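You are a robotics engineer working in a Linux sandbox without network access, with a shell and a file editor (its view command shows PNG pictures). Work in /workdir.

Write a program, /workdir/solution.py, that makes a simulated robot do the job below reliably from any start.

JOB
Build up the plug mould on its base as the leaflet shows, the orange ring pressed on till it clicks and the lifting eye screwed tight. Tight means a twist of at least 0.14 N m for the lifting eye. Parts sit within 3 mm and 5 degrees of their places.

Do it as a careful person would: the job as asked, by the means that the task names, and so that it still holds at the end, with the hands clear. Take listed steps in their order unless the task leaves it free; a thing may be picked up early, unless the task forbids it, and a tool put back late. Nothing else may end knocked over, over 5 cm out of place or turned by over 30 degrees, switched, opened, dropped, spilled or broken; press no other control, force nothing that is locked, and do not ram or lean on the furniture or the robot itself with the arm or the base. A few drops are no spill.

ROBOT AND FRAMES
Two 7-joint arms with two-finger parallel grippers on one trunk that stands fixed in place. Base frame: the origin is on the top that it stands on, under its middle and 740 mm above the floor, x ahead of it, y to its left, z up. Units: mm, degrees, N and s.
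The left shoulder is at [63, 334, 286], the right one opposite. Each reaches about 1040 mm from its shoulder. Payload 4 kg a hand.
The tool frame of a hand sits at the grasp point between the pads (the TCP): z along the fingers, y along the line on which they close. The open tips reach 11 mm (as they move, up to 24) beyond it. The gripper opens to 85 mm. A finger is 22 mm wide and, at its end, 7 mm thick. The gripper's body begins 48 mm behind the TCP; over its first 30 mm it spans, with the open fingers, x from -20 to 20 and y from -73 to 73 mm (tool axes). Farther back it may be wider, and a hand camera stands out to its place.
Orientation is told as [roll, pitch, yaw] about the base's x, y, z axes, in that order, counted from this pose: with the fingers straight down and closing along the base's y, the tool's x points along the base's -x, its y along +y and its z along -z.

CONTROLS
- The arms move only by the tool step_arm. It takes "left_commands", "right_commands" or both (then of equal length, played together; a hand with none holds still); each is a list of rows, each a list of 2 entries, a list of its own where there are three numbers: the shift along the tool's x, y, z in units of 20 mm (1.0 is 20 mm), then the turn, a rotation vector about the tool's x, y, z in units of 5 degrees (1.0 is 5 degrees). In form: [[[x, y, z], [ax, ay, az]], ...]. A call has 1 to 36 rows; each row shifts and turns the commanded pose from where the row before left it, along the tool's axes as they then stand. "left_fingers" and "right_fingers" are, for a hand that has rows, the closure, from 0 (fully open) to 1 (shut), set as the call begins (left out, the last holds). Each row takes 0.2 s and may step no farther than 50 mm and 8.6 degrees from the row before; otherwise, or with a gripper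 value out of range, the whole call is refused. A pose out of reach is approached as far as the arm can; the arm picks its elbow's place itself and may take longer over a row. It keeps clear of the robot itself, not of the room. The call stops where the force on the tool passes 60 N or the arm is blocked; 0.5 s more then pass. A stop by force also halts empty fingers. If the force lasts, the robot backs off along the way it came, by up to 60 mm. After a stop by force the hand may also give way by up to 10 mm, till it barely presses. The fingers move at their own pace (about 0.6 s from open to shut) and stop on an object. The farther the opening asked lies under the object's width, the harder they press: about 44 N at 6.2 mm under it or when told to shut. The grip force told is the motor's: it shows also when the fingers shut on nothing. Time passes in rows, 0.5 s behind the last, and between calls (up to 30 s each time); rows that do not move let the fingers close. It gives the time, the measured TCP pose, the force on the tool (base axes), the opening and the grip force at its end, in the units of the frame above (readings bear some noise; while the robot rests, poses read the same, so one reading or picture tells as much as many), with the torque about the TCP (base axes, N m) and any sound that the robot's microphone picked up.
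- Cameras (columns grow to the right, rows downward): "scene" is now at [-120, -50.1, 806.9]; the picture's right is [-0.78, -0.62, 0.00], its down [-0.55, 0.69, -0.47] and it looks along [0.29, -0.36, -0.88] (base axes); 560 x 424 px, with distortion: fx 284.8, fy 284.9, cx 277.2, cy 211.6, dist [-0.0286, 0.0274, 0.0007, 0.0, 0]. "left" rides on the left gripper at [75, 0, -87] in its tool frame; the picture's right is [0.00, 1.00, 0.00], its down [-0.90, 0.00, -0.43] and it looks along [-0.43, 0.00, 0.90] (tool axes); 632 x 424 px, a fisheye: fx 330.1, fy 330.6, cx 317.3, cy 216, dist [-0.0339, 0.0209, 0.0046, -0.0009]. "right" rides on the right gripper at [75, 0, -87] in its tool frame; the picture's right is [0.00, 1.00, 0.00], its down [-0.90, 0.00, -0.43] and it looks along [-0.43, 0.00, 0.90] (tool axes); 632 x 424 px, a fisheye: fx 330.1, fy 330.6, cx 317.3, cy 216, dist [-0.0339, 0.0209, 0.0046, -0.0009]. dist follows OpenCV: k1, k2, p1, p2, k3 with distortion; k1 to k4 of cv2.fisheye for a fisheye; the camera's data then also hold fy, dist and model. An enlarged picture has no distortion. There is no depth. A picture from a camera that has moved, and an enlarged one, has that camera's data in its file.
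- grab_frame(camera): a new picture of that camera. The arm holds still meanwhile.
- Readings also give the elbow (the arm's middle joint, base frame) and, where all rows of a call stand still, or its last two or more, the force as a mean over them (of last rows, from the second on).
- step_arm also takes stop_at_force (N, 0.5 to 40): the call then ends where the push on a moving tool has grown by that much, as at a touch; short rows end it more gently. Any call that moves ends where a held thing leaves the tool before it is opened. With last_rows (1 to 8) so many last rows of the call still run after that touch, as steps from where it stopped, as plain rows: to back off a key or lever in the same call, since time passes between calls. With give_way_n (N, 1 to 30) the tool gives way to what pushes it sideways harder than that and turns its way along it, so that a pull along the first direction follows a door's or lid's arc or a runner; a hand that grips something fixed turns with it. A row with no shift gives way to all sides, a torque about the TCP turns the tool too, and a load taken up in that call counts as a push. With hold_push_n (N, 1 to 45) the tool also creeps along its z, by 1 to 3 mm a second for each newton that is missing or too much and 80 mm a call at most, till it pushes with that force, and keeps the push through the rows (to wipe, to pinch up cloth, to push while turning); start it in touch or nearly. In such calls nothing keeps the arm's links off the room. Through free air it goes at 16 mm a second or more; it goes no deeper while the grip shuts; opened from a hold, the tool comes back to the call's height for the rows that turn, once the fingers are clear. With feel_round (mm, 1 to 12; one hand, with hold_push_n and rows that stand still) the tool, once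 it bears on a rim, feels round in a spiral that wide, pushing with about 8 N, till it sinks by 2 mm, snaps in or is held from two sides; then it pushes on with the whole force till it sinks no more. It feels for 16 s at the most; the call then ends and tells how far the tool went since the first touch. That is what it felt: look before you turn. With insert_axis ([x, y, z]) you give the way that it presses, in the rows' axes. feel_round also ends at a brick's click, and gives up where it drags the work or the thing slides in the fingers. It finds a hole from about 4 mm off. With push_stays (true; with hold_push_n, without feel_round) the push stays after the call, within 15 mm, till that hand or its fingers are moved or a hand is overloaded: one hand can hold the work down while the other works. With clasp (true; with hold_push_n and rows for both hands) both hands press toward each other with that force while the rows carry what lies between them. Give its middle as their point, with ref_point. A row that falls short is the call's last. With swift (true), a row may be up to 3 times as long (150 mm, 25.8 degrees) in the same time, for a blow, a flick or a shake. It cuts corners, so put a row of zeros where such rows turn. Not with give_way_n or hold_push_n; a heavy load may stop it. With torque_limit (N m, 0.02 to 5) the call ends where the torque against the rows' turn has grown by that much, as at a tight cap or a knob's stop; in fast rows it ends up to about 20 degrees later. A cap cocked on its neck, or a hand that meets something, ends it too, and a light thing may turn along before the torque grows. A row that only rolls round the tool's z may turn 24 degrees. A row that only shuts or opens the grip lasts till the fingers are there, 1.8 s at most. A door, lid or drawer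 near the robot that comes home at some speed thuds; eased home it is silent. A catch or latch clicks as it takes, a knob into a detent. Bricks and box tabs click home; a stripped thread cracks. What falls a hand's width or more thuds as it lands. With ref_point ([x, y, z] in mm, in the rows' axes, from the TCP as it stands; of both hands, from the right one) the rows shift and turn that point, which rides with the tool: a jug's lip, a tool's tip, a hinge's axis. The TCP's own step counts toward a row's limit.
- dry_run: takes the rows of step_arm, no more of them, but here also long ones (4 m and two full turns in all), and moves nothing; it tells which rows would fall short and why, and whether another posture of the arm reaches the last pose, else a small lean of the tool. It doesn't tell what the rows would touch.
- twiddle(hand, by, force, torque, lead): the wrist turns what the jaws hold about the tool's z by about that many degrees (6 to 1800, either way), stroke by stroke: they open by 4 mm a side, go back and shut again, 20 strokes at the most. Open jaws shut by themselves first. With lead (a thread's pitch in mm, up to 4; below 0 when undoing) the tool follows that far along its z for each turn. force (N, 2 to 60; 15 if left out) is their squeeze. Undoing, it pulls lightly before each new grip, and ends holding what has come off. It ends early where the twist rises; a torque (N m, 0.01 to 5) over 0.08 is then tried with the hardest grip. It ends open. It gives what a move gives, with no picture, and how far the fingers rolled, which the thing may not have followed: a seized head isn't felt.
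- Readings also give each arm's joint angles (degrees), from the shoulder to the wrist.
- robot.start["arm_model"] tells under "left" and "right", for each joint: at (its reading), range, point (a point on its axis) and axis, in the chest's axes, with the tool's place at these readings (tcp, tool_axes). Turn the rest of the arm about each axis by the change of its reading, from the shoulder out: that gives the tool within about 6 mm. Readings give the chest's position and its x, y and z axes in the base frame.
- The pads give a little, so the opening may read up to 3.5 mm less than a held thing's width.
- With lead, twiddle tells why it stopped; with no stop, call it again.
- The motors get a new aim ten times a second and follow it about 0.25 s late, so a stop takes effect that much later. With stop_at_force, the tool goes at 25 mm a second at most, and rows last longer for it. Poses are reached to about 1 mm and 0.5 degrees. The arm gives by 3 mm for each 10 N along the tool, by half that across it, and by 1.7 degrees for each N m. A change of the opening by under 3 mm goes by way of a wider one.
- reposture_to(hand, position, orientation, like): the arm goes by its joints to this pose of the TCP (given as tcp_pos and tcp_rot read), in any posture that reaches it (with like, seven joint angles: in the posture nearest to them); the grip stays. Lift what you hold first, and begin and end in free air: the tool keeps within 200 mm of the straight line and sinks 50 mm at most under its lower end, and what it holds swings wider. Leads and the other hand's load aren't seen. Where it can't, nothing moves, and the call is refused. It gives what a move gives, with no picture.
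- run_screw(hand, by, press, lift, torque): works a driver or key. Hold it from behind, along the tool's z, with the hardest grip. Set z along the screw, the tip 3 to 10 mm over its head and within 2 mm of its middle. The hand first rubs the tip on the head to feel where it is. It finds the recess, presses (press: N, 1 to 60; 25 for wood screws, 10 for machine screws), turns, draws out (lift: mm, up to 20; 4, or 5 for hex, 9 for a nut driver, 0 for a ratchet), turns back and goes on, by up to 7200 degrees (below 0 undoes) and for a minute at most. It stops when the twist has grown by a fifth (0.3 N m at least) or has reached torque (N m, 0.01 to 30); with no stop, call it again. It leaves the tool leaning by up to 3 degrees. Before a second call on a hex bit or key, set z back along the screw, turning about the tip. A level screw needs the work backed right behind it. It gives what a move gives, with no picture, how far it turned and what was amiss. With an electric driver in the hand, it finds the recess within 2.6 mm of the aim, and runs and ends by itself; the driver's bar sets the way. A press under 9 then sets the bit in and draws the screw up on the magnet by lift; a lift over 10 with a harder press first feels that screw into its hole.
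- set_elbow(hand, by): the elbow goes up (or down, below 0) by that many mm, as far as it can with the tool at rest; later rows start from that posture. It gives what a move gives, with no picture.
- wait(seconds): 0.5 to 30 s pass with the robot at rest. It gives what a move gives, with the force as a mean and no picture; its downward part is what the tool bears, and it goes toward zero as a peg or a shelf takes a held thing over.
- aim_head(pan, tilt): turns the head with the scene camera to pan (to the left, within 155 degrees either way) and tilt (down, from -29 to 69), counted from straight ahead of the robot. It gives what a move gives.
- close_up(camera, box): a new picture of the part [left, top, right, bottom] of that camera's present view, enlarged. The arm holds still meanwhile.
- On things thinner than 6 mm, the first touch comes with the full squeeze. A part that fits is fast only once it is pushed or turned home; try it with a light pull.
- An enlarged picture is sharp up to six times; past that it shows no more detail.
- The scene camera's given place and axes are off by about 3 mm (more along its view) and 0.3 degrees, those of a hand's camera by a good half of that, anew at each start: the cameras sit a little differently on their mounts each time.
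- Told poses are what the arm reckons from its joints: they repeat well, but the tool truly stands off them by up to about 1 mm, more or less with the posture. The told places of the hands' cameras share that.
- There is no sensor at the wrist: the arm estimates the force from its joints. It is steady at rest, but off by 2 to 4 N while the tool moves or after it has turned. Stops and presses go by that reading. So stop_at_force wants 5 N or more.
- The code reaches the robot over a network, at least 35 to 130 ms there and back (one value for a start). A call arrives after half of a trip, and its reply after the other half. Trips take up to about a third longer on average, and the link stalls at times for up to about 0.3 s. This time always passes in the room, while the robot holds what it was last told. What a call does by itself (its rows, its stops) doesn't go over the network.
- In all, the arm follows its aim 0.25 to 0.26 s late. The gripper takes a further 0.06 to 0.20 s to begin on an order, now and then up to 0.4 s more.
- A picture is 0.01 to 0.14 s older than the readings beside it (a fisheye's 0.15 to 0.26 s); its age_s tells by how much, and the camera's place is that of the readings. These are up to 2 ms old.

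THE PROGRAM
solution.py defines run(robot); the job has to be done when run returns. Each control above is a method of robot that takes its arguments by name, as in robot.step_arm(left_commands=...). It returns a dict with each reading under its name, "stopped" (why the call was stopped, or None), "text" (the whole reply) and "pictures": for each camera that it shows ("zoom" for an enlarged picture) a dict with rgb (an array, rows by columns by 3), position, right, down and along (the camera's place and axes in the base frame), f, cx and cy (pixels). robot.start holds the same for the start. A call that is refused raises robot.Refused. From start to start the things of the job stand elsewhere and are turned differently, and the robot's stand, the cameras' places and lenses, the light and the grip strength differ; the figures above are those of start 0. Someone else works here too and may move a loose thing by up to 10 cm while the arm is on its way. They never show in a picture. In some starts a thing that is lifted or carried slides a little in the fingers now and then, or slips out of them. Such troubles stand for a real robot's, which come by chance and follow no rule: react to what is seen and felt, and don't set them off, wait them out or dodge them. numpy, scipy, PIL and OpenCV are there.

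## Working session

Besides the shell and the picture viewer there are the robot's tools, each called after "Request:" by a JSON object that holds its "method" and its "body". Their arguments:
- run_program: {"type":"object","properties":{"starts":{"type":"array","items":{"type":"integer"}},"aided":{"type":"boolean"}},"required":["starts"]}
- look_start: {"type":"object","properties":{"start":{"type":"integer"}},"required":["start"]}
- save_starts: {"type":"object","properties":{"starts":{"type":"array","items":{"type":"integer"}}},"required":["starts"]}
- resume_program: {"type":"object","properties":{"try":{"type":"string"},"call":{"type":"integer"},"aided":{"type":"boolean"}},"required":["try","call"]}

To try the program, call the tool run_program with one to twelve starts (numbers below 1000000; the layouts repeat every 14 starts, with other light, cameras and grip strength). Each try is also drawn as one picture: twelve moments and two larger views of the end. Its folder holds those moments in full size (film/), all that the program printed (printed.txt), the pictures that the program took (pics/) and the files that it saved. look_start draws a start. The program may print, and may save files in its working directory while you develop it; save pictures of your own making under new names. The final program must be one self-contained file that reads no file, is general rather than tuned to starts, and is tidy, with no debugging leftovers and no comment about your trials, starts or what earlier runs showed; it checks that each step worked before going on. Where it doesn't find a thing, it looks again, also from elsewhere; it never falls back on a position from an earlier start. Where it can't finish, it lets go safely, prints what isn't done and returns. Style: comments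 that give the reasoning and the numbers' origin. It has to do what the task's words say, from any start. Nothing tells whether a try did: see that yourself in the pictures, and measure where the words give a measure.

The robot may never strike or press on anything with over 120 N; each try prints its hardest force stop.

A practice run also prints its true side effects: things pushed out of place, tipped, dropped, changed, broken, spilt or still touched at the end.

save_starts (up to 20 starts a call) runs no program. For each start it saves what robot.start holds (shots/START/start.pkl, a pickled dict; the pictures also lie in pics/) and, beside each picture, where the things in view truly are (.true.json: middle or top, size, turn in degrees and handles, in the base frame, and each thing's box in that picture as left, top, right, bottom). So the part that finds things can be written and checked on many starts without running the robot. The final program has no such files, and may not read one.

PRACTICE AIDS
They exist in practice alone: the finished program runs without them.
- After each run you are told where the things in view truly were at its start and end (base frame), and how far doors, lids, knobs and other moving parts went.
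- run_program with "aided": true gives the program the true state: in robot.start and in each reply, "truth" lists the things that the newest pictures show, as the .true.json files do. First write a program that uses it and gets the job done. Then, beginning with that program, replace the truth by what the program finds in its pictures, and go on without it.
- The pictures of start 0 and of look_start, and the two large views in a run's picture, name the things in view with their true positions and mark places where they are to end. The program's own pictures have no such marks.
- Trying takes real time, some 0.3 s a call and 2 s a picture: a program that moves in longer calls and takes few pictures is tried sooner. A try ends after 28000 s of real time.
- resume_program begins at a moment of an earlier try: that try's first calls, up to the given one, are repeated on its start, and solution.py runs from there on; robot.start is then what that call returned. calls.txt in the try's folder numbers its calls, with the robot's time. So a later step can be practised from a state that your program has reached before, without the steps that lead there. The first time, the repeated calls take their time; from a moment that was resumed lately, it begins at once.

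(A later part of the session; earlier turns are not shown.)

Request:
{"method": "run_program", "body": {"starts": [14,15,16,17,18,19,20,21,22,23,24,25], "aided": true}}

```text
start 14: the program ran to its end; ended at 813 s after 397 calls; force stops 0; side effects: none; picture: runs/028_start14/film.png
truly, at the start (base frame, mm): ejector plate middle [338.0, -542.0, 32.0], turned 55.0 degrees; core plate middle [211.0, -620.0, 9.0], turned 102.0 degrees; cavity plate middle [67.0, -572.0, 11.0], turned 111.0 degrees; return spring middle [100.0, -242.0, 29.0], turned 99.0 degrees; spacer block middle [371.0, -227.0, 17.0], turned 97.0 degrees; core insert middle [224.0, -222.0, 11.0], turned 118.0 degrees; guide pillar middle [159.0, -233.0, 21.0], turned 99.0 degrees; return spring middle [91.0, -183.0, 29.0], turned 99.0 degrees; spacer block middle [334.0, -173.0, 17.0], turned 113.0 degrees; core insert middle [371.0, -280.0, 11.0], turned 109.0 degrees; guide pillar middle [150.0, -174.0, 21.0], turned 99.0 degrees; sprue bush middle [141.0, -114.0, 21.0], turned 99.0 degrees; locating ring middle [260.0, -115.0, 6.0], turned -97.0 degrees; lifting eye middle [81.0, -124.0, 33.0], turned 99.0 degrees; spare coil middle [297.0, 49.0, 14.0], turned 98.0 degrees; brown kit box left front ear middle [329.0, 167.0, 2.0], turned to -0.0 degrees (shut 90.0, open 0.0)
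truly, at the end (base frame, mm): ejector plate middle [222.0, -402.0, 48.0], turned 90.0 degrees; core plate middle [222.0, -402.0, 59.0], turned 90.0 degrees; cavity plate middle [222.0, -402.0, 79.0], turned 89.0 degrees; return spring middle [209.0, -364.0, 39.0], turned -21.0 degrees; spacer block middle [222.0, -468.0, 33.0], turned -90.0 degrees; core insert middle [222.0, -380.0, 69.0], turned 158.0 degrees; guide pillar middle [209.0, -336.0, 72.0], turned 78.0 degrees; return spring middle [209.0, -441.0, 39.0], turned 135.0 degrees; spacer block middle [222.0, -336.0, 33.0], turned 90.0 degrees; core insert middle [221.0, -424.0, 69.0], turned 80.0 degrees; guide pillar middle [207.0, -468.0, 72.0], turned -170.0 degrees; sprue bush middle [222.0, -402.0, 85.0], turned 163.0 degrees; locating ring middle [222.0, -402.0, 96.0], turned 127.0 degrees; lifting eye middle [223.0, -356.0, 105.0], turned -122.0 degrees; pin holder middle [120.0, -178.0, 14.0], turned 99.0 degrees; filter bowl middle [202.0, -840.0, 88.0], turned 90.0 degrees
truly, parts that move: brown kit box left front ear turns from 90 (shut) to 0 (open) degrees: -0 at the start, -0 to -0 on the way, -0 at the end; brown kit box inner wall turns from 90 (shut) to 0 (open) degrees: 0 at the start, 0 to 0 on the way, 0 at the end; brown kit box wall top turns from 90 (shut) to 0 (open) degrees: -0 at the start, -0 to -0 on the way, -0 at the end
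The mould is built up, the ring has clicked and the eye is tight.

start 15: the program ran to its end; ended at 917 s after 424 calls; force stops 0; side effects: none; picture: runs/028_start15/film.png
truly, at the start (base frame, mm): ejector plate middle [365.0, -508.0, 32.0], turned 55.0 degrees; core plate middle [259.0, -673.0, 9.0], turned 75.0 degrees; cavity plate middle [95.0, -598.0, 11.0], turned 63.0 degrees; return spring middle [111.0, -237.0, 29.0], turned 86.0 degrees; spacer block middle [391.0, -213.0, 17.0], turned 110.0 degrees; core insert middle [397.0, -350.0, 11.0], turned 81.0 degrees; guide pillar middle [171.0, -241.0, 21.0], turned 86.0 degrees; return spring middle [116.0, -177.0, 29.0], turned 86.0 degrees; spacer block middle [342.0, -97.0, 17.0], turned 106.0 degrees; core insert middle [310.0, -157.0, 11.0], turned 56.0 degrees; guide pillar middle [175.0, -181.0, 21.0], turned 86.0 degrees; sprue bush middle [180.0, -121.0, 21.0], turned 86.0 degrees; locating ring middle [249.0, -109.0, 6.0], turned -95.0 degrees; lifting eye middle [120.0, -117.0, 33.0], turned 86.0 degrees; spare coil middle [297.0, 49.0, 14.0], turned 98.0 degrees; brown kit box left front ear middle [329.0, 167.0, 2.0], turned to -0.0 degrees (shut 90.0, open 0.0)
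truly, at the end (base frame, mm): ejector plate middle [222.0, -402.0, 48.0], turned 90.0 degrees; core plate middle [222.0, -402.0, 59.0], turned 90.0 degrees; cavity plate middle [222.0, -402.0, 79.0], turned 89.0 degrees; return spring middle [209.0, -363.0, 39.0], turned -20.0 degrees; spacer block middle [222.0, -336.0, 33.0], turned 90.0 degrees; core insert middle [222.0, -424.0, 69.0], turned 52.0 degrees; guide pillar middle [209.0, -336.0, 72.0], turned 78.0 degrees; return spring middle [208.0, -440.0, 39.0], turned 135.0 degrees; spacer block middle [222.0, -468.0, 33.0], turned -90.0 degrees; core insert middle [222.0, -380.0, 69.0], turned 172.0 degrees; guide pillar middle [207.0, -468.0, 72.0], turned 168.0 degrees; sprue bush middle [222.0, -402.0, 85.0], turned -44.0 degrees; locating ring middle [222.0, -402.0, 96.0], turned 129.0 degrees; lifting eye middle [223.0, -356.0, 105.0], turned -122.0 degrees; pin holder middle [145.0, -179.0, 14.0], turned 86.0 degrees; filter bowl middle [202.0, -840.0, 88.0], turned 90.0 degrees
truly, parts that move: brown kit box left front ear turns from 90 (shut) to 0 (open) degrees: -0 at the start, -0 to -0 on the way, -0 at the end; brown kit box inner wall turns from 90 (shut) to 0 (open) degrees: 0 at the start, 0 to 0 on the way, 0 at the end; brown kit box wall top turns from 90 (shut) to 0 (open) degrees: -0 at the start, -0 to -0 on the way, -0 at the end
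Trying again: the part has slipped out of the fingers
The mould is built up, the ring has clicked and the eye is tight.

start 16: the program ran to its end; ended at 880 s after 408 calls; force stops 0; side effects: none; picture: runs/028_start16/film.png
truly, at the start (base frame, mm): ejector plate middle [370.0, -539.0, 32.0], turned 83.0 degrees; core plate middle [184.0, -656.0, 9.0], turned 108.0 degrees; cavity plate middle [41.0, -503.0, 11.0], turned 69.0 degrees; return spring middle [71.0, -196.0, 29.0], turned 63.0 degrees; spacer block middle [319.0, -333.0, 17.0], turned 75.0 degrees; core insert middle [302.0, -268.0, 11.0], turned 80.0 degrees; guide pillar middle [125.0, -223.0, 21.0], turned 63.0 degrees; return spring middle [98.0, -142.0, 29.0], turned 63.0 degrees; spacer block middle [361.0, -157.0, 17.0], turned 79.0 degrees; core insert middle [373.0, -244.0, 11.0], turned 107.0 degrees; guide pillar middle [152.0, -169.0, 21.0], turned 63.0 degrees; sprue bush middle [179.0, -116.0, 21.0], turned 63.0 degrees; locating ring middle [320.0, -68.0, 6.0], turned -112.0 degrees; lifting eye middle [125.0, -89.0, 33.0], turned 63.0 degrees; filter bowl middle [202.0, -840.0, 88.0], turned 90.0 degrees; baffle nut middle [202.0, -840.0, 87.0], turned 90.0 degrees
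truly, at the end (base frame, mm): ejector plate middle [222.0, -402.0, 48.0], turned 90.0 degrees; core plate middle [222.0, -402.0, 59.0], turned 90.0 degrees; cavity plate middle [222.0, -403.0, 79.0], turned 89.0 degrees; return spring middle [208.0, -440.0, 39.0], turned 67.0 degrees; spacer block middle [222.0, -336.0, 33.0], turned 90.0 degrees; core insert middle [222.0, -380.0, 69.0], turned -69.0 degrees; guide pillar middle [209.0, -336.0, 72.0], turned 10.0 degrees; return spring middle [208.0, -364.0, 39.0], turned 0.0 degrees; spacer block middle [222.0, -468.0, 33.0], turned -90.0 degrees; core insert middle [222.0, -424.0, 69.0], turned 77.0 degrees; guide pillar middle [207.0, -468.0, 72.0], turned 146.0 degrees; sprue bush middle [222.0, -403.0, 85.0], turned -65.0 degrees; locating ring middle [222.0, -403.0, 96.0], turned 96.0 degrees; lifting eye middle [223.0, -357.0, 105.0], turned -121.0 degrees; filter bowl middle [202.0, -840.0, 88.0], turned 90.0 degrees; pin holder middle [125.0, -156.0, 14.0], turned 63.0 degrees
truly, parts that move: brown kit box inner wall turns from 90 (shut) to 0 (open) degrees: 0 at the start, 0 to 0 on the way, 0 at the end; brown kit box wall top turns from 90 (shut) to 0 (open) degrees: -0 at the start, -0 to -0 on the way, -0 at the end
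The mould is built up, the ring has clicked and the eye is tight.

start 17: the program ran to its end; ended at 872 s after 406 calls; force stops 0; side effects: none; picture: runs/028_start17/film.png
truly, at the start (base frame, mm): ejector plate middle [421.0, -574.0, 32.0], turned 101.0 degrees; core plate middle [320.0, -594.0, 9.0], turned 97.0 degrees; cavity plate middle [136.0, -568.0, 11.0], turned 124.0 degrees; return spring middle [179.0, -219.0, 29.0], turned 115.0 degrees; spacer block middle [369.0, -255.0, 17.0], turned 100.0 degrees; core insert middle [300.0, -172.0, 11.0], turned 90.0 degrees; guide pillar middle [233.0, -194.0, 21.0], turned 115.0 degrees; return spring middle [154.0, -165.0, 29.0], turned 115.0 degrees; spacer block middle [373.0, -196.0, 17.0], turned 76.0 degrees; core insert middle [323.0, -106.0, 11.0], turned 86.0 degrees; guide pillar middle [208.0, -140.0, 21.0], turned 115.0 degrees; sprue bush middle [183.0, -85.0, 21.0], turned 115.0 degrees; locating ring middle [429.0, -115.0, 6.0], turned -66.0 degrees; lifting eye middle [129.0, -110.0, 33.0], turned 115.0 degrees; filter bowl middle [252.0, -790.0, 88.0], turned 90.0 degrees; baffle nut middle [252.0, -790.0, 87.0], turned 90.0 degrees
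truly, at the end (base frame, mm): ejector plate middle [272.0, -352.0, 48.0], turned 90.0 degrees; core plate middle [272.0, -352.0, 59.0], turned 90.0 degrees; cavity plate middle [272.0, -352.0, 79.0], turned 89.0 degrees; return spring middle [260.0, -390.0, 39.0], turned 160.0 degrees; spacer block middle [272.0, -418.0, 33.0], turned 90.0 degrees; core insert middle [272.0, -374.0, 69.0], turned 82.0 degrees; guide pillar middle [259.0, -286.0, 72.0], turned 101.0 degrees; return spring middle [258.0, -314.0, 39.0], turned 111.0 degrees; spacer block middle [272.0, -286.0, 33.0], turned 90.0 degrees; core insert middle [273.0, -330.0, 69.0], turned -20.0 degrees; guide pillar middle [257.0, -418.0, 72.0], turned 10.0 degrees; sprue bush middle [272.0, -352.0, 85.0], turned -16.0 degrees; locating ring middle [272.0, -352.0, 96.0], turned -78.0 degrees; lifting eye middle [273.0, -306.0, 105.0], turned 164.0 degrees; filter bowl middle [252.0, -790.0, 88.0], turned 90.0 degrees; baffle nut middle [252.0, -790.0, 87.0], turned 90.0 degrees
truly, parts that move: brown kit box inner wall turns from 90 (shut) to 0 (open) degrees: 0 at the start, 0 to 0 on the way, 0 at the end; brown kit box wall top turns from 90 (shut) to 0 (open) degrees: -0 at the start, -0 to -0 on the way, -0 at the end
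The mould is built up, the ring has clicked and the eye is tight.

start 18: the program ran to its end; ended at 1119 s after 497 calls; force stops 0; side effects: none; picture: runs/028_start18/film.png
truly, at the start (base frame, mm): ejector plate middle [345.0, -599.0, 32.0], turned 95.0 degrees; core plate middle [235.0, -644.0, 9.0], turned 92.0 degrees; cavity plate middle [51.0, -572.0, 11.0], turned 79.0 degrees; return spring middle [117.0, -233.0, 29.0], turned 97.0 degrees; spacer block middle [390.0, -293.0, 17.0], turned 61.0 degrees; core insert middle [323.0, -305.0, 11.0], turned 79.0 degrees; guide pillar middle [177.0, -226.0, 21.0], turned 97.0 degrees; return spring middle [110.0, -173.0, 29.0], turned 97.0 degrees; spacer block middle [324.0, -183.0, 17.0], turned 90.0 degrees; core insert middle [239.0, -195.0, 11.0], turned 81.0 degrees; guide pillar middle [170.0, -166.0, 21.0], turned 97.0 degrees; sprue bush middle [163.0, -107.0, 21.0], turned 97.0 degrees; locating ring middle [328.0, -119.0, 6.0], turned -69.0 degrees; lifting eye middle [104.0, -114.0, 33.0], turned 97.0 degrees; spare coil middle [297.0, 49.0, 14.0], turned 98.0 degrees; filter bowl middle [202.0, -840.0, 88.0], turned 90.0 degrees
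truly, at the end (base frame, mm): ejector plate middle [222.0, -402.0, 48.0], turned 90.0 degrees; core plate middle [222.0, -402.0, 59.0], turned 90.0 degrees; cavity plate middle [222.0, -402.0, 79.0], turned 89.0 degrees; return spring middle [209.0, -364.0, 39.0], turned 1.0 degrees; spacer block middle [222.0, -468.0, 33.0], turned -90.0 degrees; core insert middle [222.0, -424.0, 69.0], turned 54.0 degrees; guide pillar middle [209.0, -336.0, 72.0], turned 101.0 degrees; return spring middle [208.0, -441.0, 39.0], turned 135.0 degrees; spacer block middle [222.0, -336.0, 33.0], turned 90.0 degrees; core insert middle [222.0, -380.0, 69.0], turned 126.0 degrees; guide pillar middle [207.0, -468.0, 72.0], turned -34.0 degrees; sprue bush middle [222.0, -402.0, 85.0], turned -17.0 degrees; locating ring middle [222.0, -402.0, 96.0], turned 155.0 degrees; lifting eye middle [223.0, -356.0, 105.0], turned -121.0 degrees; pin holder middle [140.0, -170.0, 14.0], turned 97.0 degrees; filter bowl middle [202.0, -840.0, 88.0], turned 90.0 degrees
truly, parts that move: brown kit box inner wall turns from 90 (shut) to 0 (open) degrees: 0 at the start, 0 to 0 on the way, 0 at the end; brown kit box wall top turns from 90 (shut) to 0 (open) degrees: -0 at the start, -0 to -0 on the way, -0 at the end
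Trying again: the part has slipped out of the fingers
Trying again: the part has slipped out of the fingers
Trying again: the part has slipped out of the fingers
The mould is built up, the ring has clicked and the eye is tight.

start 19: the program ran to its end; ended at 886 s after 409 calls; force stops 0; side effects: none; picture: runs/028_start19/film.png
truly, at the start (base frame, mm): ejector plate middle [377.0, -485.0, 32.0], turned 100.0 degrees; core plate middle [306.0, -634.0, 9.0], turned 90.0 degrees; cavity plate middle [175.0, -468.0, 11.0], turned 128.0 degrees; return spring middle [91.0, -212.0, 29.0], turned 99.0 degrees; spacer block middle [333.0, -233.0, 17.0], turned 76.0 degrees; core insert middle [253.0, -133.0, 11.0], turned 74.0 degrees; guide pillar middle [150.0, -202.0, 21.0], turned 99.0 degrees; return spring middle [82.0, -153.0, 29.0], turned 99.0 degrees; spacer block middle [396.0, -62.0, 17.0], turned 83.0 degrees; core insert middle [366.0, -150.0, 11.0], turned 61.0 degrees; guide pillar middle [141.0, -143.0, 21.0], turned 99.0 degrees; sprue bush middle [131.0, -84.0, 21.0], turned 99.0 degrees; locating ring middle [440.0, -130.0, 6.0], turned -57.0 degrees; lifting eye middle [72.0, -93.0, 33.0], turned 99.0 degrees; filter bowl middle [252.0, -790.0, 88.0], turned 90.0 degrees; baffle nut middle [252.0, -790.0, 87.0], turned 90.0 degrees
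truly, at the end (base frame, mm): ejector plate middle [272.0, -352.0, 48.0], turned 90.0 degrees; core plate middle [272.0, -352.0, 59.0], turned 90.0 degrees; cavity plate middle [272.0, -351.0, 79.0], turned 89.0 degrees; return spring middle [258.0, -314.0, 39.0], turned 154.0 degrees; spacer block middle [272.0, -418.0, 33.0], turned 90.0 degrees; core insert middle [272.0, -330.0, 69.0], turned -26.0 degrees; guide pillar middle [259.0, -285.0, 72.0], turned -11.0 degrees; return spring middle [259.0, -390.0, 39.0], turned 160.0 degrees; spacer block middle [272.0, -286.0, 33.0], turned 90.0 degrees; core insert middle [272.0, -374.0, 69.0], turned 61.0 degrees; guide pillar middle [257.0, -417.0, 72.0], turned -148.0 degrees; sprue bush middle [272.0, -352.0, 85.0], turned -150.0 degrees; locating ring middle [272.0, -351.0, 96.0], turned -73.0 degrees; lifting eye middle [273.0, -305.0, 105.0], turned 89.0 degrees; pin holder middle [111.0, -148.0, 14.0], turned 99.0 degrees; brown kit box inner wall middle [426.0, 320.0, 2.0], turned to 0.0 degrees (shut 90.0, open 0.0)
truly, parts that move: brown kit box inner wall turns from 90 (shut) to 0 (open) degrees: 0 at the start, 0 to 0 on the way, 0 at the end; brown kit box wall top turns from 90 (shut) to 0 (open) degrees: -0 at the start, -0 to -0 on the way, -0 at the end
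Trying again: reposture_to was refused: it found no way there; nothing moved
Trying again: reposture_to was refused: it found no way there; nothing moved
The mould is built up, the ring has clicked and the eye is tight.

start 20: the program ran to its end; ended at 809 s after 407 calls; force stops 0; side effects: none; picture: runs/028_start20/film.png
truly, at the start (base frame, mm): ejector plate middle [742.0, -332.0, 32.0], turned 132.0 degrees; core plate middle [695.0, -543.0, 9.0], turned 108.0 degrees; cavity plate middle [570.0, -631.0, 11.0], turned 153.0 degrees; return spring middle [316.0, -439.0, 29.0], turned 124.0 degrees; spacer block middle [489.0, -213.0, 17.0], turned 111.0 degrees; core insert middle [356.0, -260.0, 11.0], turned 131.0 degrees; guide pillar middle [365.0, -405.0, 21.0], turned 124.0 degrees; return spring middle [282.0, -389.0, 29.0], turned 124.0 degrees; spacer block middle [439.0, -104.0, 17.0], turned 134.0 degrees; core insert middle [354.0, -184.0, 11.0], turned 144.0 degrees; guide pillar middle [331.0, -355.0, 21.0], turned 124.0 degrees; sprue bush middle [298.0, -306.0, 21.0], turned 124.0 degrees; locating ring middle [287.0, -69.0, 6.0], turned -31.0 degrees; lifting eye middle [248.0, -340.0, 33.0], turned 124.0 degrees; leaflet middle [225.0, -590.0, 133.0], turned 137.0 degrees; pin holder middle [307.0, -372.0, 14.0], turned 124.0 degrees
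truly, at the end (base frame, mm): ejector plate middle [512.0, -339.0, 48.0], turned 135.0 degrees; core plate middle [512.0, -339.0, 59.0], turned 135.0 degrees; cavity plate middle [512.0, -339.0, 79.0], turned 134.0 degrees; return spring middle [530.0, -375.0, 39.0], turned 68.0 degrees; spacer block middle [559.0, -386.0, 33.0], turned 135.0 degrees; core insert middle [496.0, -324.0, 69.0], turned 174.0 degrees; guide pillar middle [548.0, -396.0, 72.0], turned -35.0 degrees; return spring middle [475.0, -322.0, 39.0], turned -169.0 degrees; spacer block middle [466.0, -292.0, 33.0], turned 135.0 degrees; core insert middle [528.0, -355.0, 69.0], turned -52.0 degrees; guide pillar middle [456.0, -302.0, 72.0], turned -169.0 degrees; sprue bush middle [512.0, -339.0, 85.0], turned 75.0 degrees; locating ring middle [512.0, -339.0, 96.0], turned -138.0 degrees; lifting eye middle [480.0, -306.0, 105.0], turned -121.0 degrees; pin holder middle [307.0, -372.0, 14.0], turned 124.0 degrees; leaflet middle [225.0, -590.0, 133.0], turned 137.0 degrees
The mould is built up, the ring has clicked and the eye is tight.

start 21: the program ran to its end; ended at 984 s after 457 calls; force stops 0; side effects: none; picture: runs/028_start21/film.png
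truly, at the start (base frame, mm): ejector plate middle [384.0, -618.0, 32.0], turned 104.0 degrees; core plate middle [242.0, -641.0, 9.0], turned 122.0 degrees; cavity plate middle [70.0, -586.0, 11.0], turned 77.0 degrees; return spring middle [24.0, -245.0, 29.0], turned 89.0 degrees; spacer block middle [386.0, -342.0, 17.0], turned 111.0 degrees; core insert middle [183.0, -260.0, 11.0], turned 69.0 degrees; guide pillar middle [84.0, -246.0, 21.0], turned 89.0 degrees; return spring middle [25.0, -185.0, 29.0], turned 89.0 degrees; spacer block middle [365.0, -199.0, 17.0], turned 55.0 degrees; core insert middle [171.0, -211.0, 11.0], turned 112.0 degrees; guide pillar middle [85.0, -186.0, 21.0], turned 89.0 degrees; sprue bush middle [86.0, -126.0, 21.0], turned 89.0 degrees; locating ring middle [297.0, -109.0, 6.0], turned -80.0 degrees; lifting eye middle [26.0, -125.0, 33.0], turned 89.0 degrees; spare coil middle [297.0, 49.0, 14.0], turned 98.0 degrees; brown kit box left front ear middle [329.0, 167.0, 2.0], turned to -0.0 degrees (shut 90.0, open 0.0)
truly, at the end (base frame, mm): ejector plate middle [222.0, -402.0, 48.0], turned 90.0 degrees; core plate middle [222.0, -402.0, 59.0], turned 90.0 degrees; cavity plate middle [222.0, -402.0, 79.0], turned 89.0 degrees; return spring middle [209.0, -364.0, 39.0], turned -79.0 degrees; spacer block middle [222.0, -336.0, 33.0], turned 90.0 degrees; core insert middle [222.0, -381.0, 69.0], turned 97.0 degrees; guide pillar middle [209.0, -336.0, 72.0], turned 78.0 degrees; return spring middle [209.0, -441.0, 39.0], turned 114.0 degrees; spacer block middle [222.0, -468.0, 33.0], turned -90.0 degrees; core insert middle [222.0, -424.0, 69.0], turned -174.0 degrees; guide pillar middle [207.0, -468.0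, 72.0], turned 123.0 degrees; sprue bush middle [222.0, -402.0, 85.0], turned 165.0 degrees; locating ring middle [222.0, -402.0, 96.0], turned 144.0 degrees; lifting eye middle [223.0, -356.0, 105.0], turned -121.0 degrees; filter bowl middle [202.0, -840.0, 88.0], turned 90.0 degrees; baffle nut middle [202.0, -840.0, 87.0], turned 90.0 degrees
truly, parts that move: brown kit box left front ear turns from 90 (shut) to 0 (open) degrees: -0 at the start, -0 to -0 on the way, -0 at the end; brown kit box inner wall turns from 90 (shut) to 0 (open) degrees: 0 at the start, 0 to 0 on the way, 0 at the end; brown kit box wall top turns from 90 (shut) to 0 (open) degrees: -0 at the start, -0 to -0 on the way, -0 at the end
Trying again: the part has slipped out of the fingers
Trying again: reposture_to was refused: it found no way there; nothing moved
Trying again: reposture_to was refused: it found no way there; nothing moved
Trying again: reposture_to was refused: it found no way there; nothing moved
The mould is built up, the ring has clicked and the eye is tight.

start 22: the program ran to its end; ended at 954 s after 460 calls; force stops 0; side effects: none; picture: runs/028_start22/film.png
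truly, at the start (base frame, mm): ejector plate middle [357.0, -478.0, 32.0], turned 95.0 degrees; core plate middle [249.0, -573.0, 9.0], turned 110.0 degrees; cavity plate middle [117.0, -478.0, 11.0], turned 75.0 degrees; return spring middle [77.0, -223.0, 29.0], turned 80.0 degrees; spacer block middle [355.0, -235.0, 17.0], turned 107.0 degrees; core insert middle [285.0, -132.0, 11.0], turned 88.0 degrees; guide pillar middle [136.0, -233.0, 21.0], turned 80.0 degrees; return spring middle [87.0, -164.0, 29.0], turned 80.0 degrees; spacer block middle [353.0, -33.0, 17.0], turned 109.0 degrees; core insert middle [289.0, -80.0, 11.0], turned 54.0 degrees; guide pillar middle [146.0, -174.0, 21.0], turned 80.0 degrees; sprue bush middle [157.0, -115.0, 21.0], turned 80.0 degrees; locating ring middle [162.0, -24.0, 6.0], turned -86.0 degrees; lifting eye middle [98.0, -105.0, 33.0], turned 80.0 degrees; filter bowl middle [202.0, -740.0, 88.0], turned 90.0 degrees; baffle nut middle [202.0, -740.0, 87.0], turned 90.0 degrees
truly, at the end (base frame, mm): ejector plate middle [222.0, -302.0, 48.0], turned 90.0 degrees; core plate middle [222.0, -302.0, 59.0], turned 90.0 degrees; cavity plate middle [222.0, -302.0, 79.0], turned 89.0 degrees; return spring middle [209.0, -265.0, 39.0], turned 139.0 degrees; spacer block middle [222.0, -368.0, 33.0], turned 90.0 degrees; core insert middle [222.0, -324.0, 69.0], turned -122.0 degrees; guide pillar middle [209.0, -236.0, 72.0], turned 55.0 degrees; return spring middle [209.0, -341.0, 39.0], turned 135.0 degrees; spacer block middle [222.0, -236.0, 33.0], turned 90.0 degrees; core insert middle [222.0, -281.0, 69.0], turned -141.0 degrees; guide pillar middle [207.0, -368.0, 72.0], turned 124.0 degrees; sprue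 bush middle [222.0, -303.0, 85.0], turned 119.0 degrees; locating ring middle [222.0, -302.0, 96.0], turned -12.0 degrees; lifting eye middle [223.0, -256.0, 105.0], turned -106.0 degrees; pin holder middle [117.0, -169.0, 14.0], turned 80.0 degrees; filter bowl middle [202.0, -740.0, 88.0], turned 90.0 degrees
truly, parts that move: brown kit box inner wall turns from 90 (shut) to 0 (open) degrees: 0 at the start, 0 to 0 on the way, 0 at the end; brown kit box wall top turns from 90 (shut) to 0 (open) degrees: -0 at the start, -0 to -0 on the way, -0 at the end
Trying again: reposture_to was refused: it found no way there; nothing moved
The mould is built up, the ring has clicked and the eye is tight.

start 23: the program ran to its end; ended at 793 s after 393 calls; force stops 0; side effects: none; picture: runs/028_start23/film.png
truly, at the start (base frame, mm): ejector plate middle [726.0, -422.0, 32.0], turned 143.0 degrees; core plate middle [657.0, -507.0, 9.0], turned 128.0 degrees; cavity plate middle [563.0, -575.0, 11.0], turned 128.0 degrees; return spring middle [368.0, -412.0, 29.0], turned 149.0 degrees; spacer block middle [475.0, -120.0, 17.0], turned 140.0 degrees; core insert middle [422.0, -178.0, 11.0], turned 126.0 degrees; guide pillar middle [399.0, -360.0, 21.0], turned 149.0 degrees; return spring middle [317.0, -381.0, 29.0], turned 149.0 degrees; spacer block middle [547.0, -137.0, 17.0], turned 173.0 degrees; core insert middle [349.0, -168.0, 11.0], turned 100.0 degrees; guide pillar middle [347.0, -330.0, 21.0], turned 149.0 degrees; sprue bush middle [296.0, -299.0, 21.0], turned 149.0 degrees; locating ring middle [397.0, -20.0, 6.0], turned -27.0 degrees; lifting eye middle [265.0, -351.0, 33.0], turned 149.0 degrees; leaflet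 middle [254.0, -609.0, 133.0], turned 137.0 degrees; pin holder middle [332.0, -356.0, 14.0], turned 149.0 degrees
truly, at the end (base frame, mm): ejector plate middle [512.0, -340.0, 48.0], turned 135.0 degrees; core plate middle [512.0, -339.0, 59.0], turned 135.0 degrees; cavity plate middle [512.0, -340.0, 79.0], turned 134.0 degrees; return spring middle [530.0, -376.0, 39.0], turned 23.0 degrees; spacer block middle [465.0, -292.0, 33.0], turned 135.0 degrees; core insert middle [528.0, -355.0, 69.0], turned -85.0 degrees; guide pillar middle [548.0, -397.0, 72.0], turned -35.0 degrees; return spring middle [475.0, -322.0, 39.0], turned -170.0 degrees; spacer block middle [559.0, -386.0, 33.0], turned 135.0 degrees; core insert middle [497.0, -324.0, 69.0], turned -96.0 degrees; guide pillar middle [456.0, -302.0, 72.0], turned -147.0 degrees; sprue bush middle [512.0, -340.0, 85.0], turned 89.0 degrees; locating ring middle [512.0, -340.0, 96.0], turned 107.0 degrees; lifting eye middle [480.0, -306.0, 105.0], turned -121.0 degrees; pin holder middle [332.0, -356.0, 14.0], turned 149.0 degrees; leaflet middle [254.0, -609.0, 133.0], turned 137.0 degrees
The mould is built up, the ring has clicked and the eye is tight.

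start 24: the program ran to its end; ended at 3618 s after 626 calls; force stops 0; side effects: mould eye is still touched; picture: runs/028_start24/film.png
truly, at the start (base frame, mm): ejector plate middle [419.0, -488.0, 32.0], turned 90.0 degrees; core plate middle [332.0, -484.0, 9.0], turned 91.0 degrees; cavity plate middle [182.0, -373.0, 11.0], turned 95.0 degrees; return spring middle [142.0, -143.0, 29.0], turned 114.0 degrees; spacer block middle [371.0, -176.0, 17.0], turned 117.0 degrees; core insert middle [419.0, -120.0, 11.0], turned 74.0 degrees; guide pillar middle [197.0, -119.0, 21.0], turned 114.0 degrees; return spring middle [118.0, -88.0, 29.0], turned 114.0 degrees; spacer block middle [406.0, -9.0, 17.0], turned 60.0 degrees; core insert middle [299.0, -71.0, 11.0], turned 80.0 degrees; guide pillar middle [173.0, -64.0, 21.0], turned 114.0 degrees; sprue bush middle [149.0, -9.0, 21.0], turned 114.0 degrees; locating ring middle [391.0, 75.0, 6.0], turned -88.0 degrees; lifting eye middle [94.0, -33.0, 33.0], turned 114.0 degrees; filter bowl middle [252.0, -690.0, 88.0], turned 90.0 degrees; baffle nut middle [252.0, -690.0, 87.0], turned 90.0 degrees
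truly, at the end (base frame, mm): ejector plate middle [272.0, -252.0, 48.0], turned 90.0 degrees; core plate middle [272.0, -252.0, 59.0], turned 90.0 degrees; cavity plate middle [272.0, -252.0, 79.0], turned 90.0 degrees; spacer block middle [272.0, -318.0, 33.0], turned 90.0 degrees; guide pillar middle [258.0, -318.0, 72.0], turned 90.0 degrees; spacer block middle [272.0, -186.0, 33.0], turned 90.0 degrees; sprue bush middle [272.0, -253.0, 85.0], turned -44.0 degrees; locating ring middle [272.0, -252.0, 96.0], turned -14.0 degrees; lifting eye middle [143.0, -8.0, 43.0], turned 172.0 degrees; pin holder middle [145.0, -76.0, 14.0], turned 113.0 degrees; seal carton middle [227.0, 195.0, 13.0], turned 85.0 degrees; filter bowl middle [252.0, -690.0, 88.0], turned 90.0 degrees; baffle nut middle [252.0, -690.0, 87.0], turned 90.0 degrees; new element middle [252.0, -690.0, 61.0], turned -90.0 degrees; spare coil middle [347.0, 199.0, 14.0], turned 98.0 degrees; brown kit box left back ear middle [196.0, 317.0, 2.0], turned to 0.0 degrees (shut 90.0, open 0.0)
truly, parts that move: brown kit box inner wall turns from 90 (shut) to 0 (open) degrees: 0 at the start, 0 to 0 on the way, 0 at the end; brown kit box left front ear turns from 90 (shut) to 0 (open) degrees: -0 at the start, -0 to -0 on the way, -0 at the end; brown kit box left back ear turns from 90 (shut) to 0 (open) degrees: 0 at the start, 0 to 0 on the way, 0 at the end
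Trying again: the lifting eye was not found
Trying again: the lifting eye was not found
Trying again: reposture_to was refused: it found no way there; nothing moved
Trying again: the left arm did not get there: out of reach
Trying again: the left arm did not get there: out of reach
Trying again: the left arm did not get there: out of reach
Trying again: the left arm did not get there: out of reach
Trying again: the left arm did not get there: out of reach
Trying again: the left arm did not get there: out of reach
Trying again: there is no room to set the lifting eye down
Trying again: there is no room to set the lifting eye down
Stopped, as the lifting eye could not be put on. Not put on: lifting eye.
While clearing the hands: there is no room to set the lifting eye down
While clearing the hands: there is no room to set the lifting eye down
While clearing the hands: there is no room to set the lifting eye down

start 25: the program ran to its end; ended at 1023 s after 477 calls; force stops 0; side effects: none; picture: runs/028_start25/film.png
truly, at the start (base frame, mm): ejector plate middle [381.0, -613.0, 32.0], turned 80.0 degrees; core plate middle [278.0, -614.0, 9.0], turned 91.0 degrees; cavity plate middle [28.0, -579.0, 11.0], turned 101.0 degrees; return spring middle [65.0, -242.0, 29.0], turned 90.0 degrees; spacer block middle [350.0, -281.0, 17.0], turned 56.0 degrees; core insert middle [331.0, -345.0, 11.0], turned 54.0 degrees; guide pillar middle [125.0, -242.0, 21.0], turned 90.0 degrees; return spring middle [65.0, -182.0, 29.0], turned 90.0 degrees; spacer block middle [367.0, -178.0, 17.0], turned 73.0 degrees; core insert middle [183.0, -235.0, 11.0], turned 66.0 degrees; guide pillar middle [125.0, -182.0, 21.0], turned 90.0 degrees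; sprue bush middle [125.0, -122.0, 21.0], turned 90.0 degrees; locating ring middle [203.0, -52.0, 6.0], turned -130.0 degrees; lifting eye middle [65.0, -122.0, 33.0], turned 90.0 degrees; spare coil middle [297.0, 49.0, 14.0], turned 98.0 degrees; brown kit box left front ear middle [329.0, 167.0, 2.0], turned to -0.0 degrees (shut 90.0, open 0.0)
truly, at the end (base frame, mm): ejector plate middle [222.0, -402.0, 48.0], turned 90.0 degrees; core plate middle [222.0, -402.0, 59.0], turned 90.0 degrees; cavity plate middle [222.0, -402.0, 79.0], turned 89.0 degrees; return spring middle [209.0, -364.0, 39.0], turned -45.0 degrees; spacer block middle [222.0, -468.0, 33.0], turned -90.0 degrees; core insert middle [222.0, -424.0, 69.0], turned 68.0 degrees; guide pillar middle [209.0, -336.0, 72.0], turned 55.0 degrees; return spring middle [209.0, -441.0, 39.0], turned 116.0 degrees; spacer block middle [222.0, -336.0, 33.0], turned 90.0 degrees; core insert middle [222.0, -380.0, 69.0], turned 125.0 degrees; guide pillar middle [207.0, -468.0, 72.0], turned 168.0 degrees; sprue bush middle [222.0, -402.0, 85.0], turned 164.0 degrees; locating ring middle [222.0, -402.0, 96.0], turned 48.0 degrees; lifting eye middle [223.0, -356.0, 105.0], turned -106.0 degrees; pin holder middle [95.0, -182.0, 14.0], turned 90.0 degrees; brown kit box inner wall middle [376.0, 270.0, 2.0], turned to 0.0 degrees (shut 90.0, open 0.0)
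truly, parts that move: brown kit box left front ear turns from 90 (shut) to 0 (open) degrees: -0 at the start, -0 to -0 on the way, -0 at the end; brown kit box inner wall turns from 90 (shut) to 0 (open) degrees: 0 at the start, 0 to 0 on the way, 0 at the end; brown kit box wall top turns from 90 (shut) to 0 (open) degrees: -0 at the start, -0 to -0 on the way, -0 at the end
The mould is built up, the ring has clicked and the eye is tight.
```

```bash
cd /workdir; for s in 14 17 19 22 25; do echo == $s; grep -E "^#[0-9]+ eye" runs/028_start$s/log.txt | tail -3 | cut -c1-170; done; echo; sed -n '/CHECKPOINT 13/,$p' runs/028_start24/log.txt | cut -c1-210 | grep -v "swing room" | awk 'NR<=22 || /crossed|PLAN|TROUBLE|seen|grip/' | head -70
```

```text
== 14
#384 eye True False 5.38 twist -0.14 lag -0.08 [0.24 -0.46 0.51] 0.90 TRUE [0.16 -0.04 0.76] tilt 0 (1)
#389 eye False False 180.09 twist 0.36 lag 1.08 [0.24 0.95 -0.42] 0.90 TRUE [-0.84 0.96 0.76] tilt 0 (1)
#394 eye True False 5.08 twist 0.43 lag 3.69 [0.21 -0.34 0.03] 0.87 TRUE [0.16 -0.04 0.76] tilt 0 (1)
== 17
#393 eye True False 5.93 twist 0.00 lag -0.02 [-0.06 0.10 0.97] 0.81 TRUE [0.35 -0.42 0.72] tilt 0 (0)
#398 eye False False 180.13 twist 0.40 lag 0.85 [1.00 -0.17 -0.31] 0.90 TRUE [0.35 -0.42 0.72] tilt 0 (0)
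#403 eye True False 5.03 twist 0.54 lag 3.96 [0.75 0.14 -0.10] 0.84 TRUE [1.35 -0.42 0.72] tilt 0 (0)
== 19
#394 eye True False 6.32 twist 0.00 lag -0.18 [0.34 -1.14 0.29] 0.85 TRUE [-0.27 -1.06 0.49] tilt 0 (0)
#399 eye False False 179.74 twist 0.16 lag 0.52 [0.07 1.67 -0.52] 0.91 TRUE [-0.27 0.94 0.49] tilt 0 (0)
#404 eye True False 3.63 twist 0.97 lag 2.75 [0.85 0.24 -0.58] 0.87 TRUE [0.73 0.94 0.49] tilt 0 (0)
== 22
#446 eye True False 6.05 twist -0.01 lag -0.16 [0.16 -0.87 0.15] 0.87 TRUE [-0.09 -0.39 0.16] tilt 0 (1)
#451 eye False False 179.95 twist -0.03 lag 0.74 [0.51 0.82 -0.88] 0.92 TRUE [-1.09 0.61 0.16] tilt 0 (1)
#456 eye True False 5.24 twist 1.09 lag 4.45 [0.51 0.30 -0.80] 0.85 TRUE [-0.09 1.61 0.16] tilt 0 (1)
== 25
#464 eye True False 164.18 twist 0.28 lag 0.69 [-0.18 -0.30 -1.09] 0.88 TRUE [-0.33 0.12 0.13] tilt 0 (0)
#469 eye False False 179.78 twist 0.30 lag 0.82 [-0.22 0.09 -1.26] 0.85 TRUE [-0.33 0.12 0.13] tilt 0 (0)
#474 eye True False 5.18 twist 0.66 lag 4.07 [0.34 0.59 -0.92] 0.87 TRUE [-0.33 1.12 0.13] tilt 0 (0)

#303 CHECKPOINT 13 t 661.00 real 1358
#304 PLAN lifting eye to base <46.0 0.0 79.0 yaw 0.0 tilt 0.0> left cost 6.53 width 33 tilt 37 z 53.2 yaw 23>-180
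#308 seen lifting eye <93.4 -32.9 6.5 yaw 113.5 tilt 0.1> moved [-0.23 -1.29 -0.51] 0.61 TRUE [0.53 -0.15 1.55] tilt 0 (0)
#312 spot holder <145.3 -75.6 0.5 yaw 113.5 tilt 0.2> 0.63 [0.68 0.33]
#315 lead lifting eye <-60.4 -154.9 36.7 yaw 148.4 tilt 103.9> 0.53 [0.43 0.39 0.38 0.36 0.35 0.34]
#316 lead lifting eye <-38.6 -141.0 76.5 yaw 140.6 tilt 91.1> 0.31 [0.42 0.41 0.39 0.37 0.36 0.35]
#317 lead lifting eye <-29.8 25.2 105.0 yaw 45.1 tilt 94.6> 0.27 [0.39 0.30 0.20 0.20 0.19 0.16]
#319 crossed lifting eye <-44.8 -129.6 11.8 yaw 30.0 tilt 0.0> 0.25 TRUE [138.80 96.56 -3.77] tilt 0 (0)
#321 crossed lifting eye <-52.0 -133.8 -3.7 yaw 37.0 tilt 4.5> 0.25 TRUE [145.23 102.59 11.82] tilt 0 (5)
#323 crossed lifting eye <22.8 -26.2 18.8 yaw 0.5 tilt 9.6> 0.27 TRUE [74.96 -4.98 -10.40] tilt 0 (10)
#326 lead lifting eye <14.5 17.8 34.6 yaw 0.6 tilt 108.2> 0.31 [0.27 0.24 0.24 0.23 0.23 0.23]
#327 lead lifting eye <-10.8 -189.0 48.2 yaw 84.5 tilt 11.4> 0.31 [0.24 0.23 0.22 0.22 0.22 0.21]
#328 lead lifting eye <9.8 -44.2 52.5 yaw 178.7 tilt 2.1> 0.27 [0.27 0.27 0.26 0.25 0.25 0.23]
#331 lead lifting eye <-41.5 -22.0 75.4 yaw 116.1 tilt 80.1> 0.25 [0.36 0.32 0.31 0.29 0.29 0.29]
#333 crossed lifting eye <12.4 28.1 24.9 yaw -1.0 tilt 5.6> 0.31 TRUE [79.52 -62.32 -16.71] tilt 0 (6)
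#336 lead lifting eye <265.3 -171.9 99.2 yaw 176.7 tilt 104.5> 0.29 [0.26 0.20 0.19 0.17 0.17 0.16]
#337 lead lifting eye <215.0 -139.7 -3.2 yaw 23.9 tilt 7.4> 0.26 [0.21 0.21 0.21 0.20 0.20 0.20]
#340 lead lifting eye <243.3 175.1 48.9 yaw -22.4 tilt 72.7> 0.38 [0.43 0.41 0.41 0.40 0.40 0.36]
#341 lead lifting eye <262.3 186.8 5.4 yaw -80.6 tilt 92.8> 0.29 [0.45 0.44 0.42 0.35 0.35 0.34]
#343 crossed lifting eye <227.6 157.6 -7.1 yaw 2.8 tilt 0.0> 0.20 TRUE [-133.60 -190.64 15.11] tilt 0 (0)
#345 crossed lifting eye <226.2 159.5 -5.8 yaw 2.2 tilt 6.7> 0.22 TRUE [-130.23 -190.35 14.06] tilt 0 (7)
#348 lead lifting eye <-12.8 -207.0 25.0 yaw 71.4 tilt 8.3> 0.26 [0.37 0.35 0.31 0.29 0.27 0.27]
#350 crossed lifting eye <-84.9 -231.8 55.5 yaw 98.5 tilt 91.3> 0.19 TRUE [154.22 195.15 -21.91] tilt 0 (91)
#365 crossed lifting eye <-17.3 -478.6 -5.3 yaw -0.2 tilt 3.3> 0.29 TRUE [112.42 446.61 13.37] tilt 0 (3)
#367 crossed lifting eye <11.4 -348.8 21.6 yaw 127.7 tilt 6.7> 0.24 TRUE [81.18 318.32 -13.36] tilt 0 (7)
#376 crossed lifting eye <239.2 -330.1 0.9 yaw 92.6 tilt 4.7> 0.00 TRUE [-143.96 295.46 7.22] tilt 0 (5)
#384 crossed lifting eye <-13.5 -479.3 -11.4 yaw 174.6 tilt 12.5> 0.25 TRUE [112.85 447.15 20.02] tilt 0 (12)
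#417 crossed lifting eye <304.6 -344.5 -6.9 yaw 19.9 tilt 0.0> 0.23 TRUE [-210.63 311.51 14.91] tilt 0 (0)
#424 crossed lifting eye <-15.4 -482.2 -13.0 yaw 5.5 tilt 9.8> 0.35 TRUE [113.68 448.69 21.39] tilt 0 (10)
#435 crossed lifting eye <225.8 155.5 -3.0 yaw 172.2 tilt 0.0> 0.29 TRUE [-131.77 -188.45 11.09] tilt 0 (0)
#437 crossed lifting eye <230.2 156.5 -1.1 yaw -6.1 tilt 5.8> 0.36 TRUE [-133.87 -188.53 9.25] tilt 0 (6)
#450 TROUBLE the lifting eye was not found
#470 crossed lifting eye <-66.2 -281.7 100.2 yaw 94.7 tilt 81.5> 0.19 TRUE [135.62 246.96 -70.95] tilt 0 (81)
#472 crossed lifting eye <-83.9 -195.1 0.5 yaw -28.7 tilt 95.7> 0.17 TRUE [189.43 184.07 34.99] tilt 0 (96)
#484 crossed lifting eye <-15.5 -482.3 -12.5 yaw 5.0 tilt 9.3> 0.35 TRUE [113.45 448.57 20.91] tilt 0 (9)
#491 crossed lifting eye <91.5 -34.1 3.1 yaw 97.1 tilt 0.0> 0.39 TRUE [2.46 1.13 4.91] tilt 0 (0)
#497 crossed lifting eye <228.4 158.4 -3.4 yaw 176.4 tilt 10.6> 0.24 TRUE [-130.01 -189.85 11.92] tilt 0 (11)
#499 crossed lifting eye <228.2 161.1 -12.5 yaw -2.2 tilt 3.5> 0.25 TRUE [-133.76 -192.66 20.54] tilt 0 (4)
#505 crossed lifting eye <218.4 -681.3 76.8 yaw 94.0 tilt 97.6> 0.28 TRUE [-149.08 646.75 -40.52] tilt 0 (98)
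#516 TROUBLE the lifting eye was not found
#536 crossed lifting eye <-11.6 -238.7 61.2 yaw 77.8 tilt 5.8> 0.20 TRUE [106.86 207.83 -53.07] tilt 0 (6)
#549 crossed lifting eye <-17.8 -480.8 5.3 yaw 5.7 tilt 2.6> 0.29 TRUE [111.22 446.85 2.81] tilt 0 (3)
#556 crossed lifting eye <93.7 -32.3 4.6 yaw 113.5 tilt 0.0> 0.66 TRUE [0.29 -0.71 3.47] tilt 0 (0)
#556 PLAN lifting eye to base <46.0 0.0 79.0 yaw 90.0 tilt 0.0> left cost 4.33 width 8 tilt 44 z 49.0 yaw -67>-180
#560 seen lifting eye <93.9 -32.3 6.3 yaw 113.2 tilt 0.1> moved [0.17 -0.01 1.77] 0.64 TRUE [0.11 -0.67 1.70] tilt 0 (0)
#563 grip 8.10 [0.70 -0.50 -0.50] [0.32 0.18]
#566 TROUBLE reposture_to was refused: it found no way there; nothing moved
#575 TROUBLE the left arm did not get there: out of reach
#585 TROUBLE the left arm did not get there: out of reach
#595 TROUBLE the left arm did not get there: out of reach
#605 TROUBLE the left arm did not get there: out of reach
#615 TROUBLE the left arm did not get there: out of reach
#625 TROUBLE the left arm did not get there: out of reach
#625 TROUBLE there is no room to set the lifting eye down
#625 TROUBLE there is no room to set the lifting eye down
```

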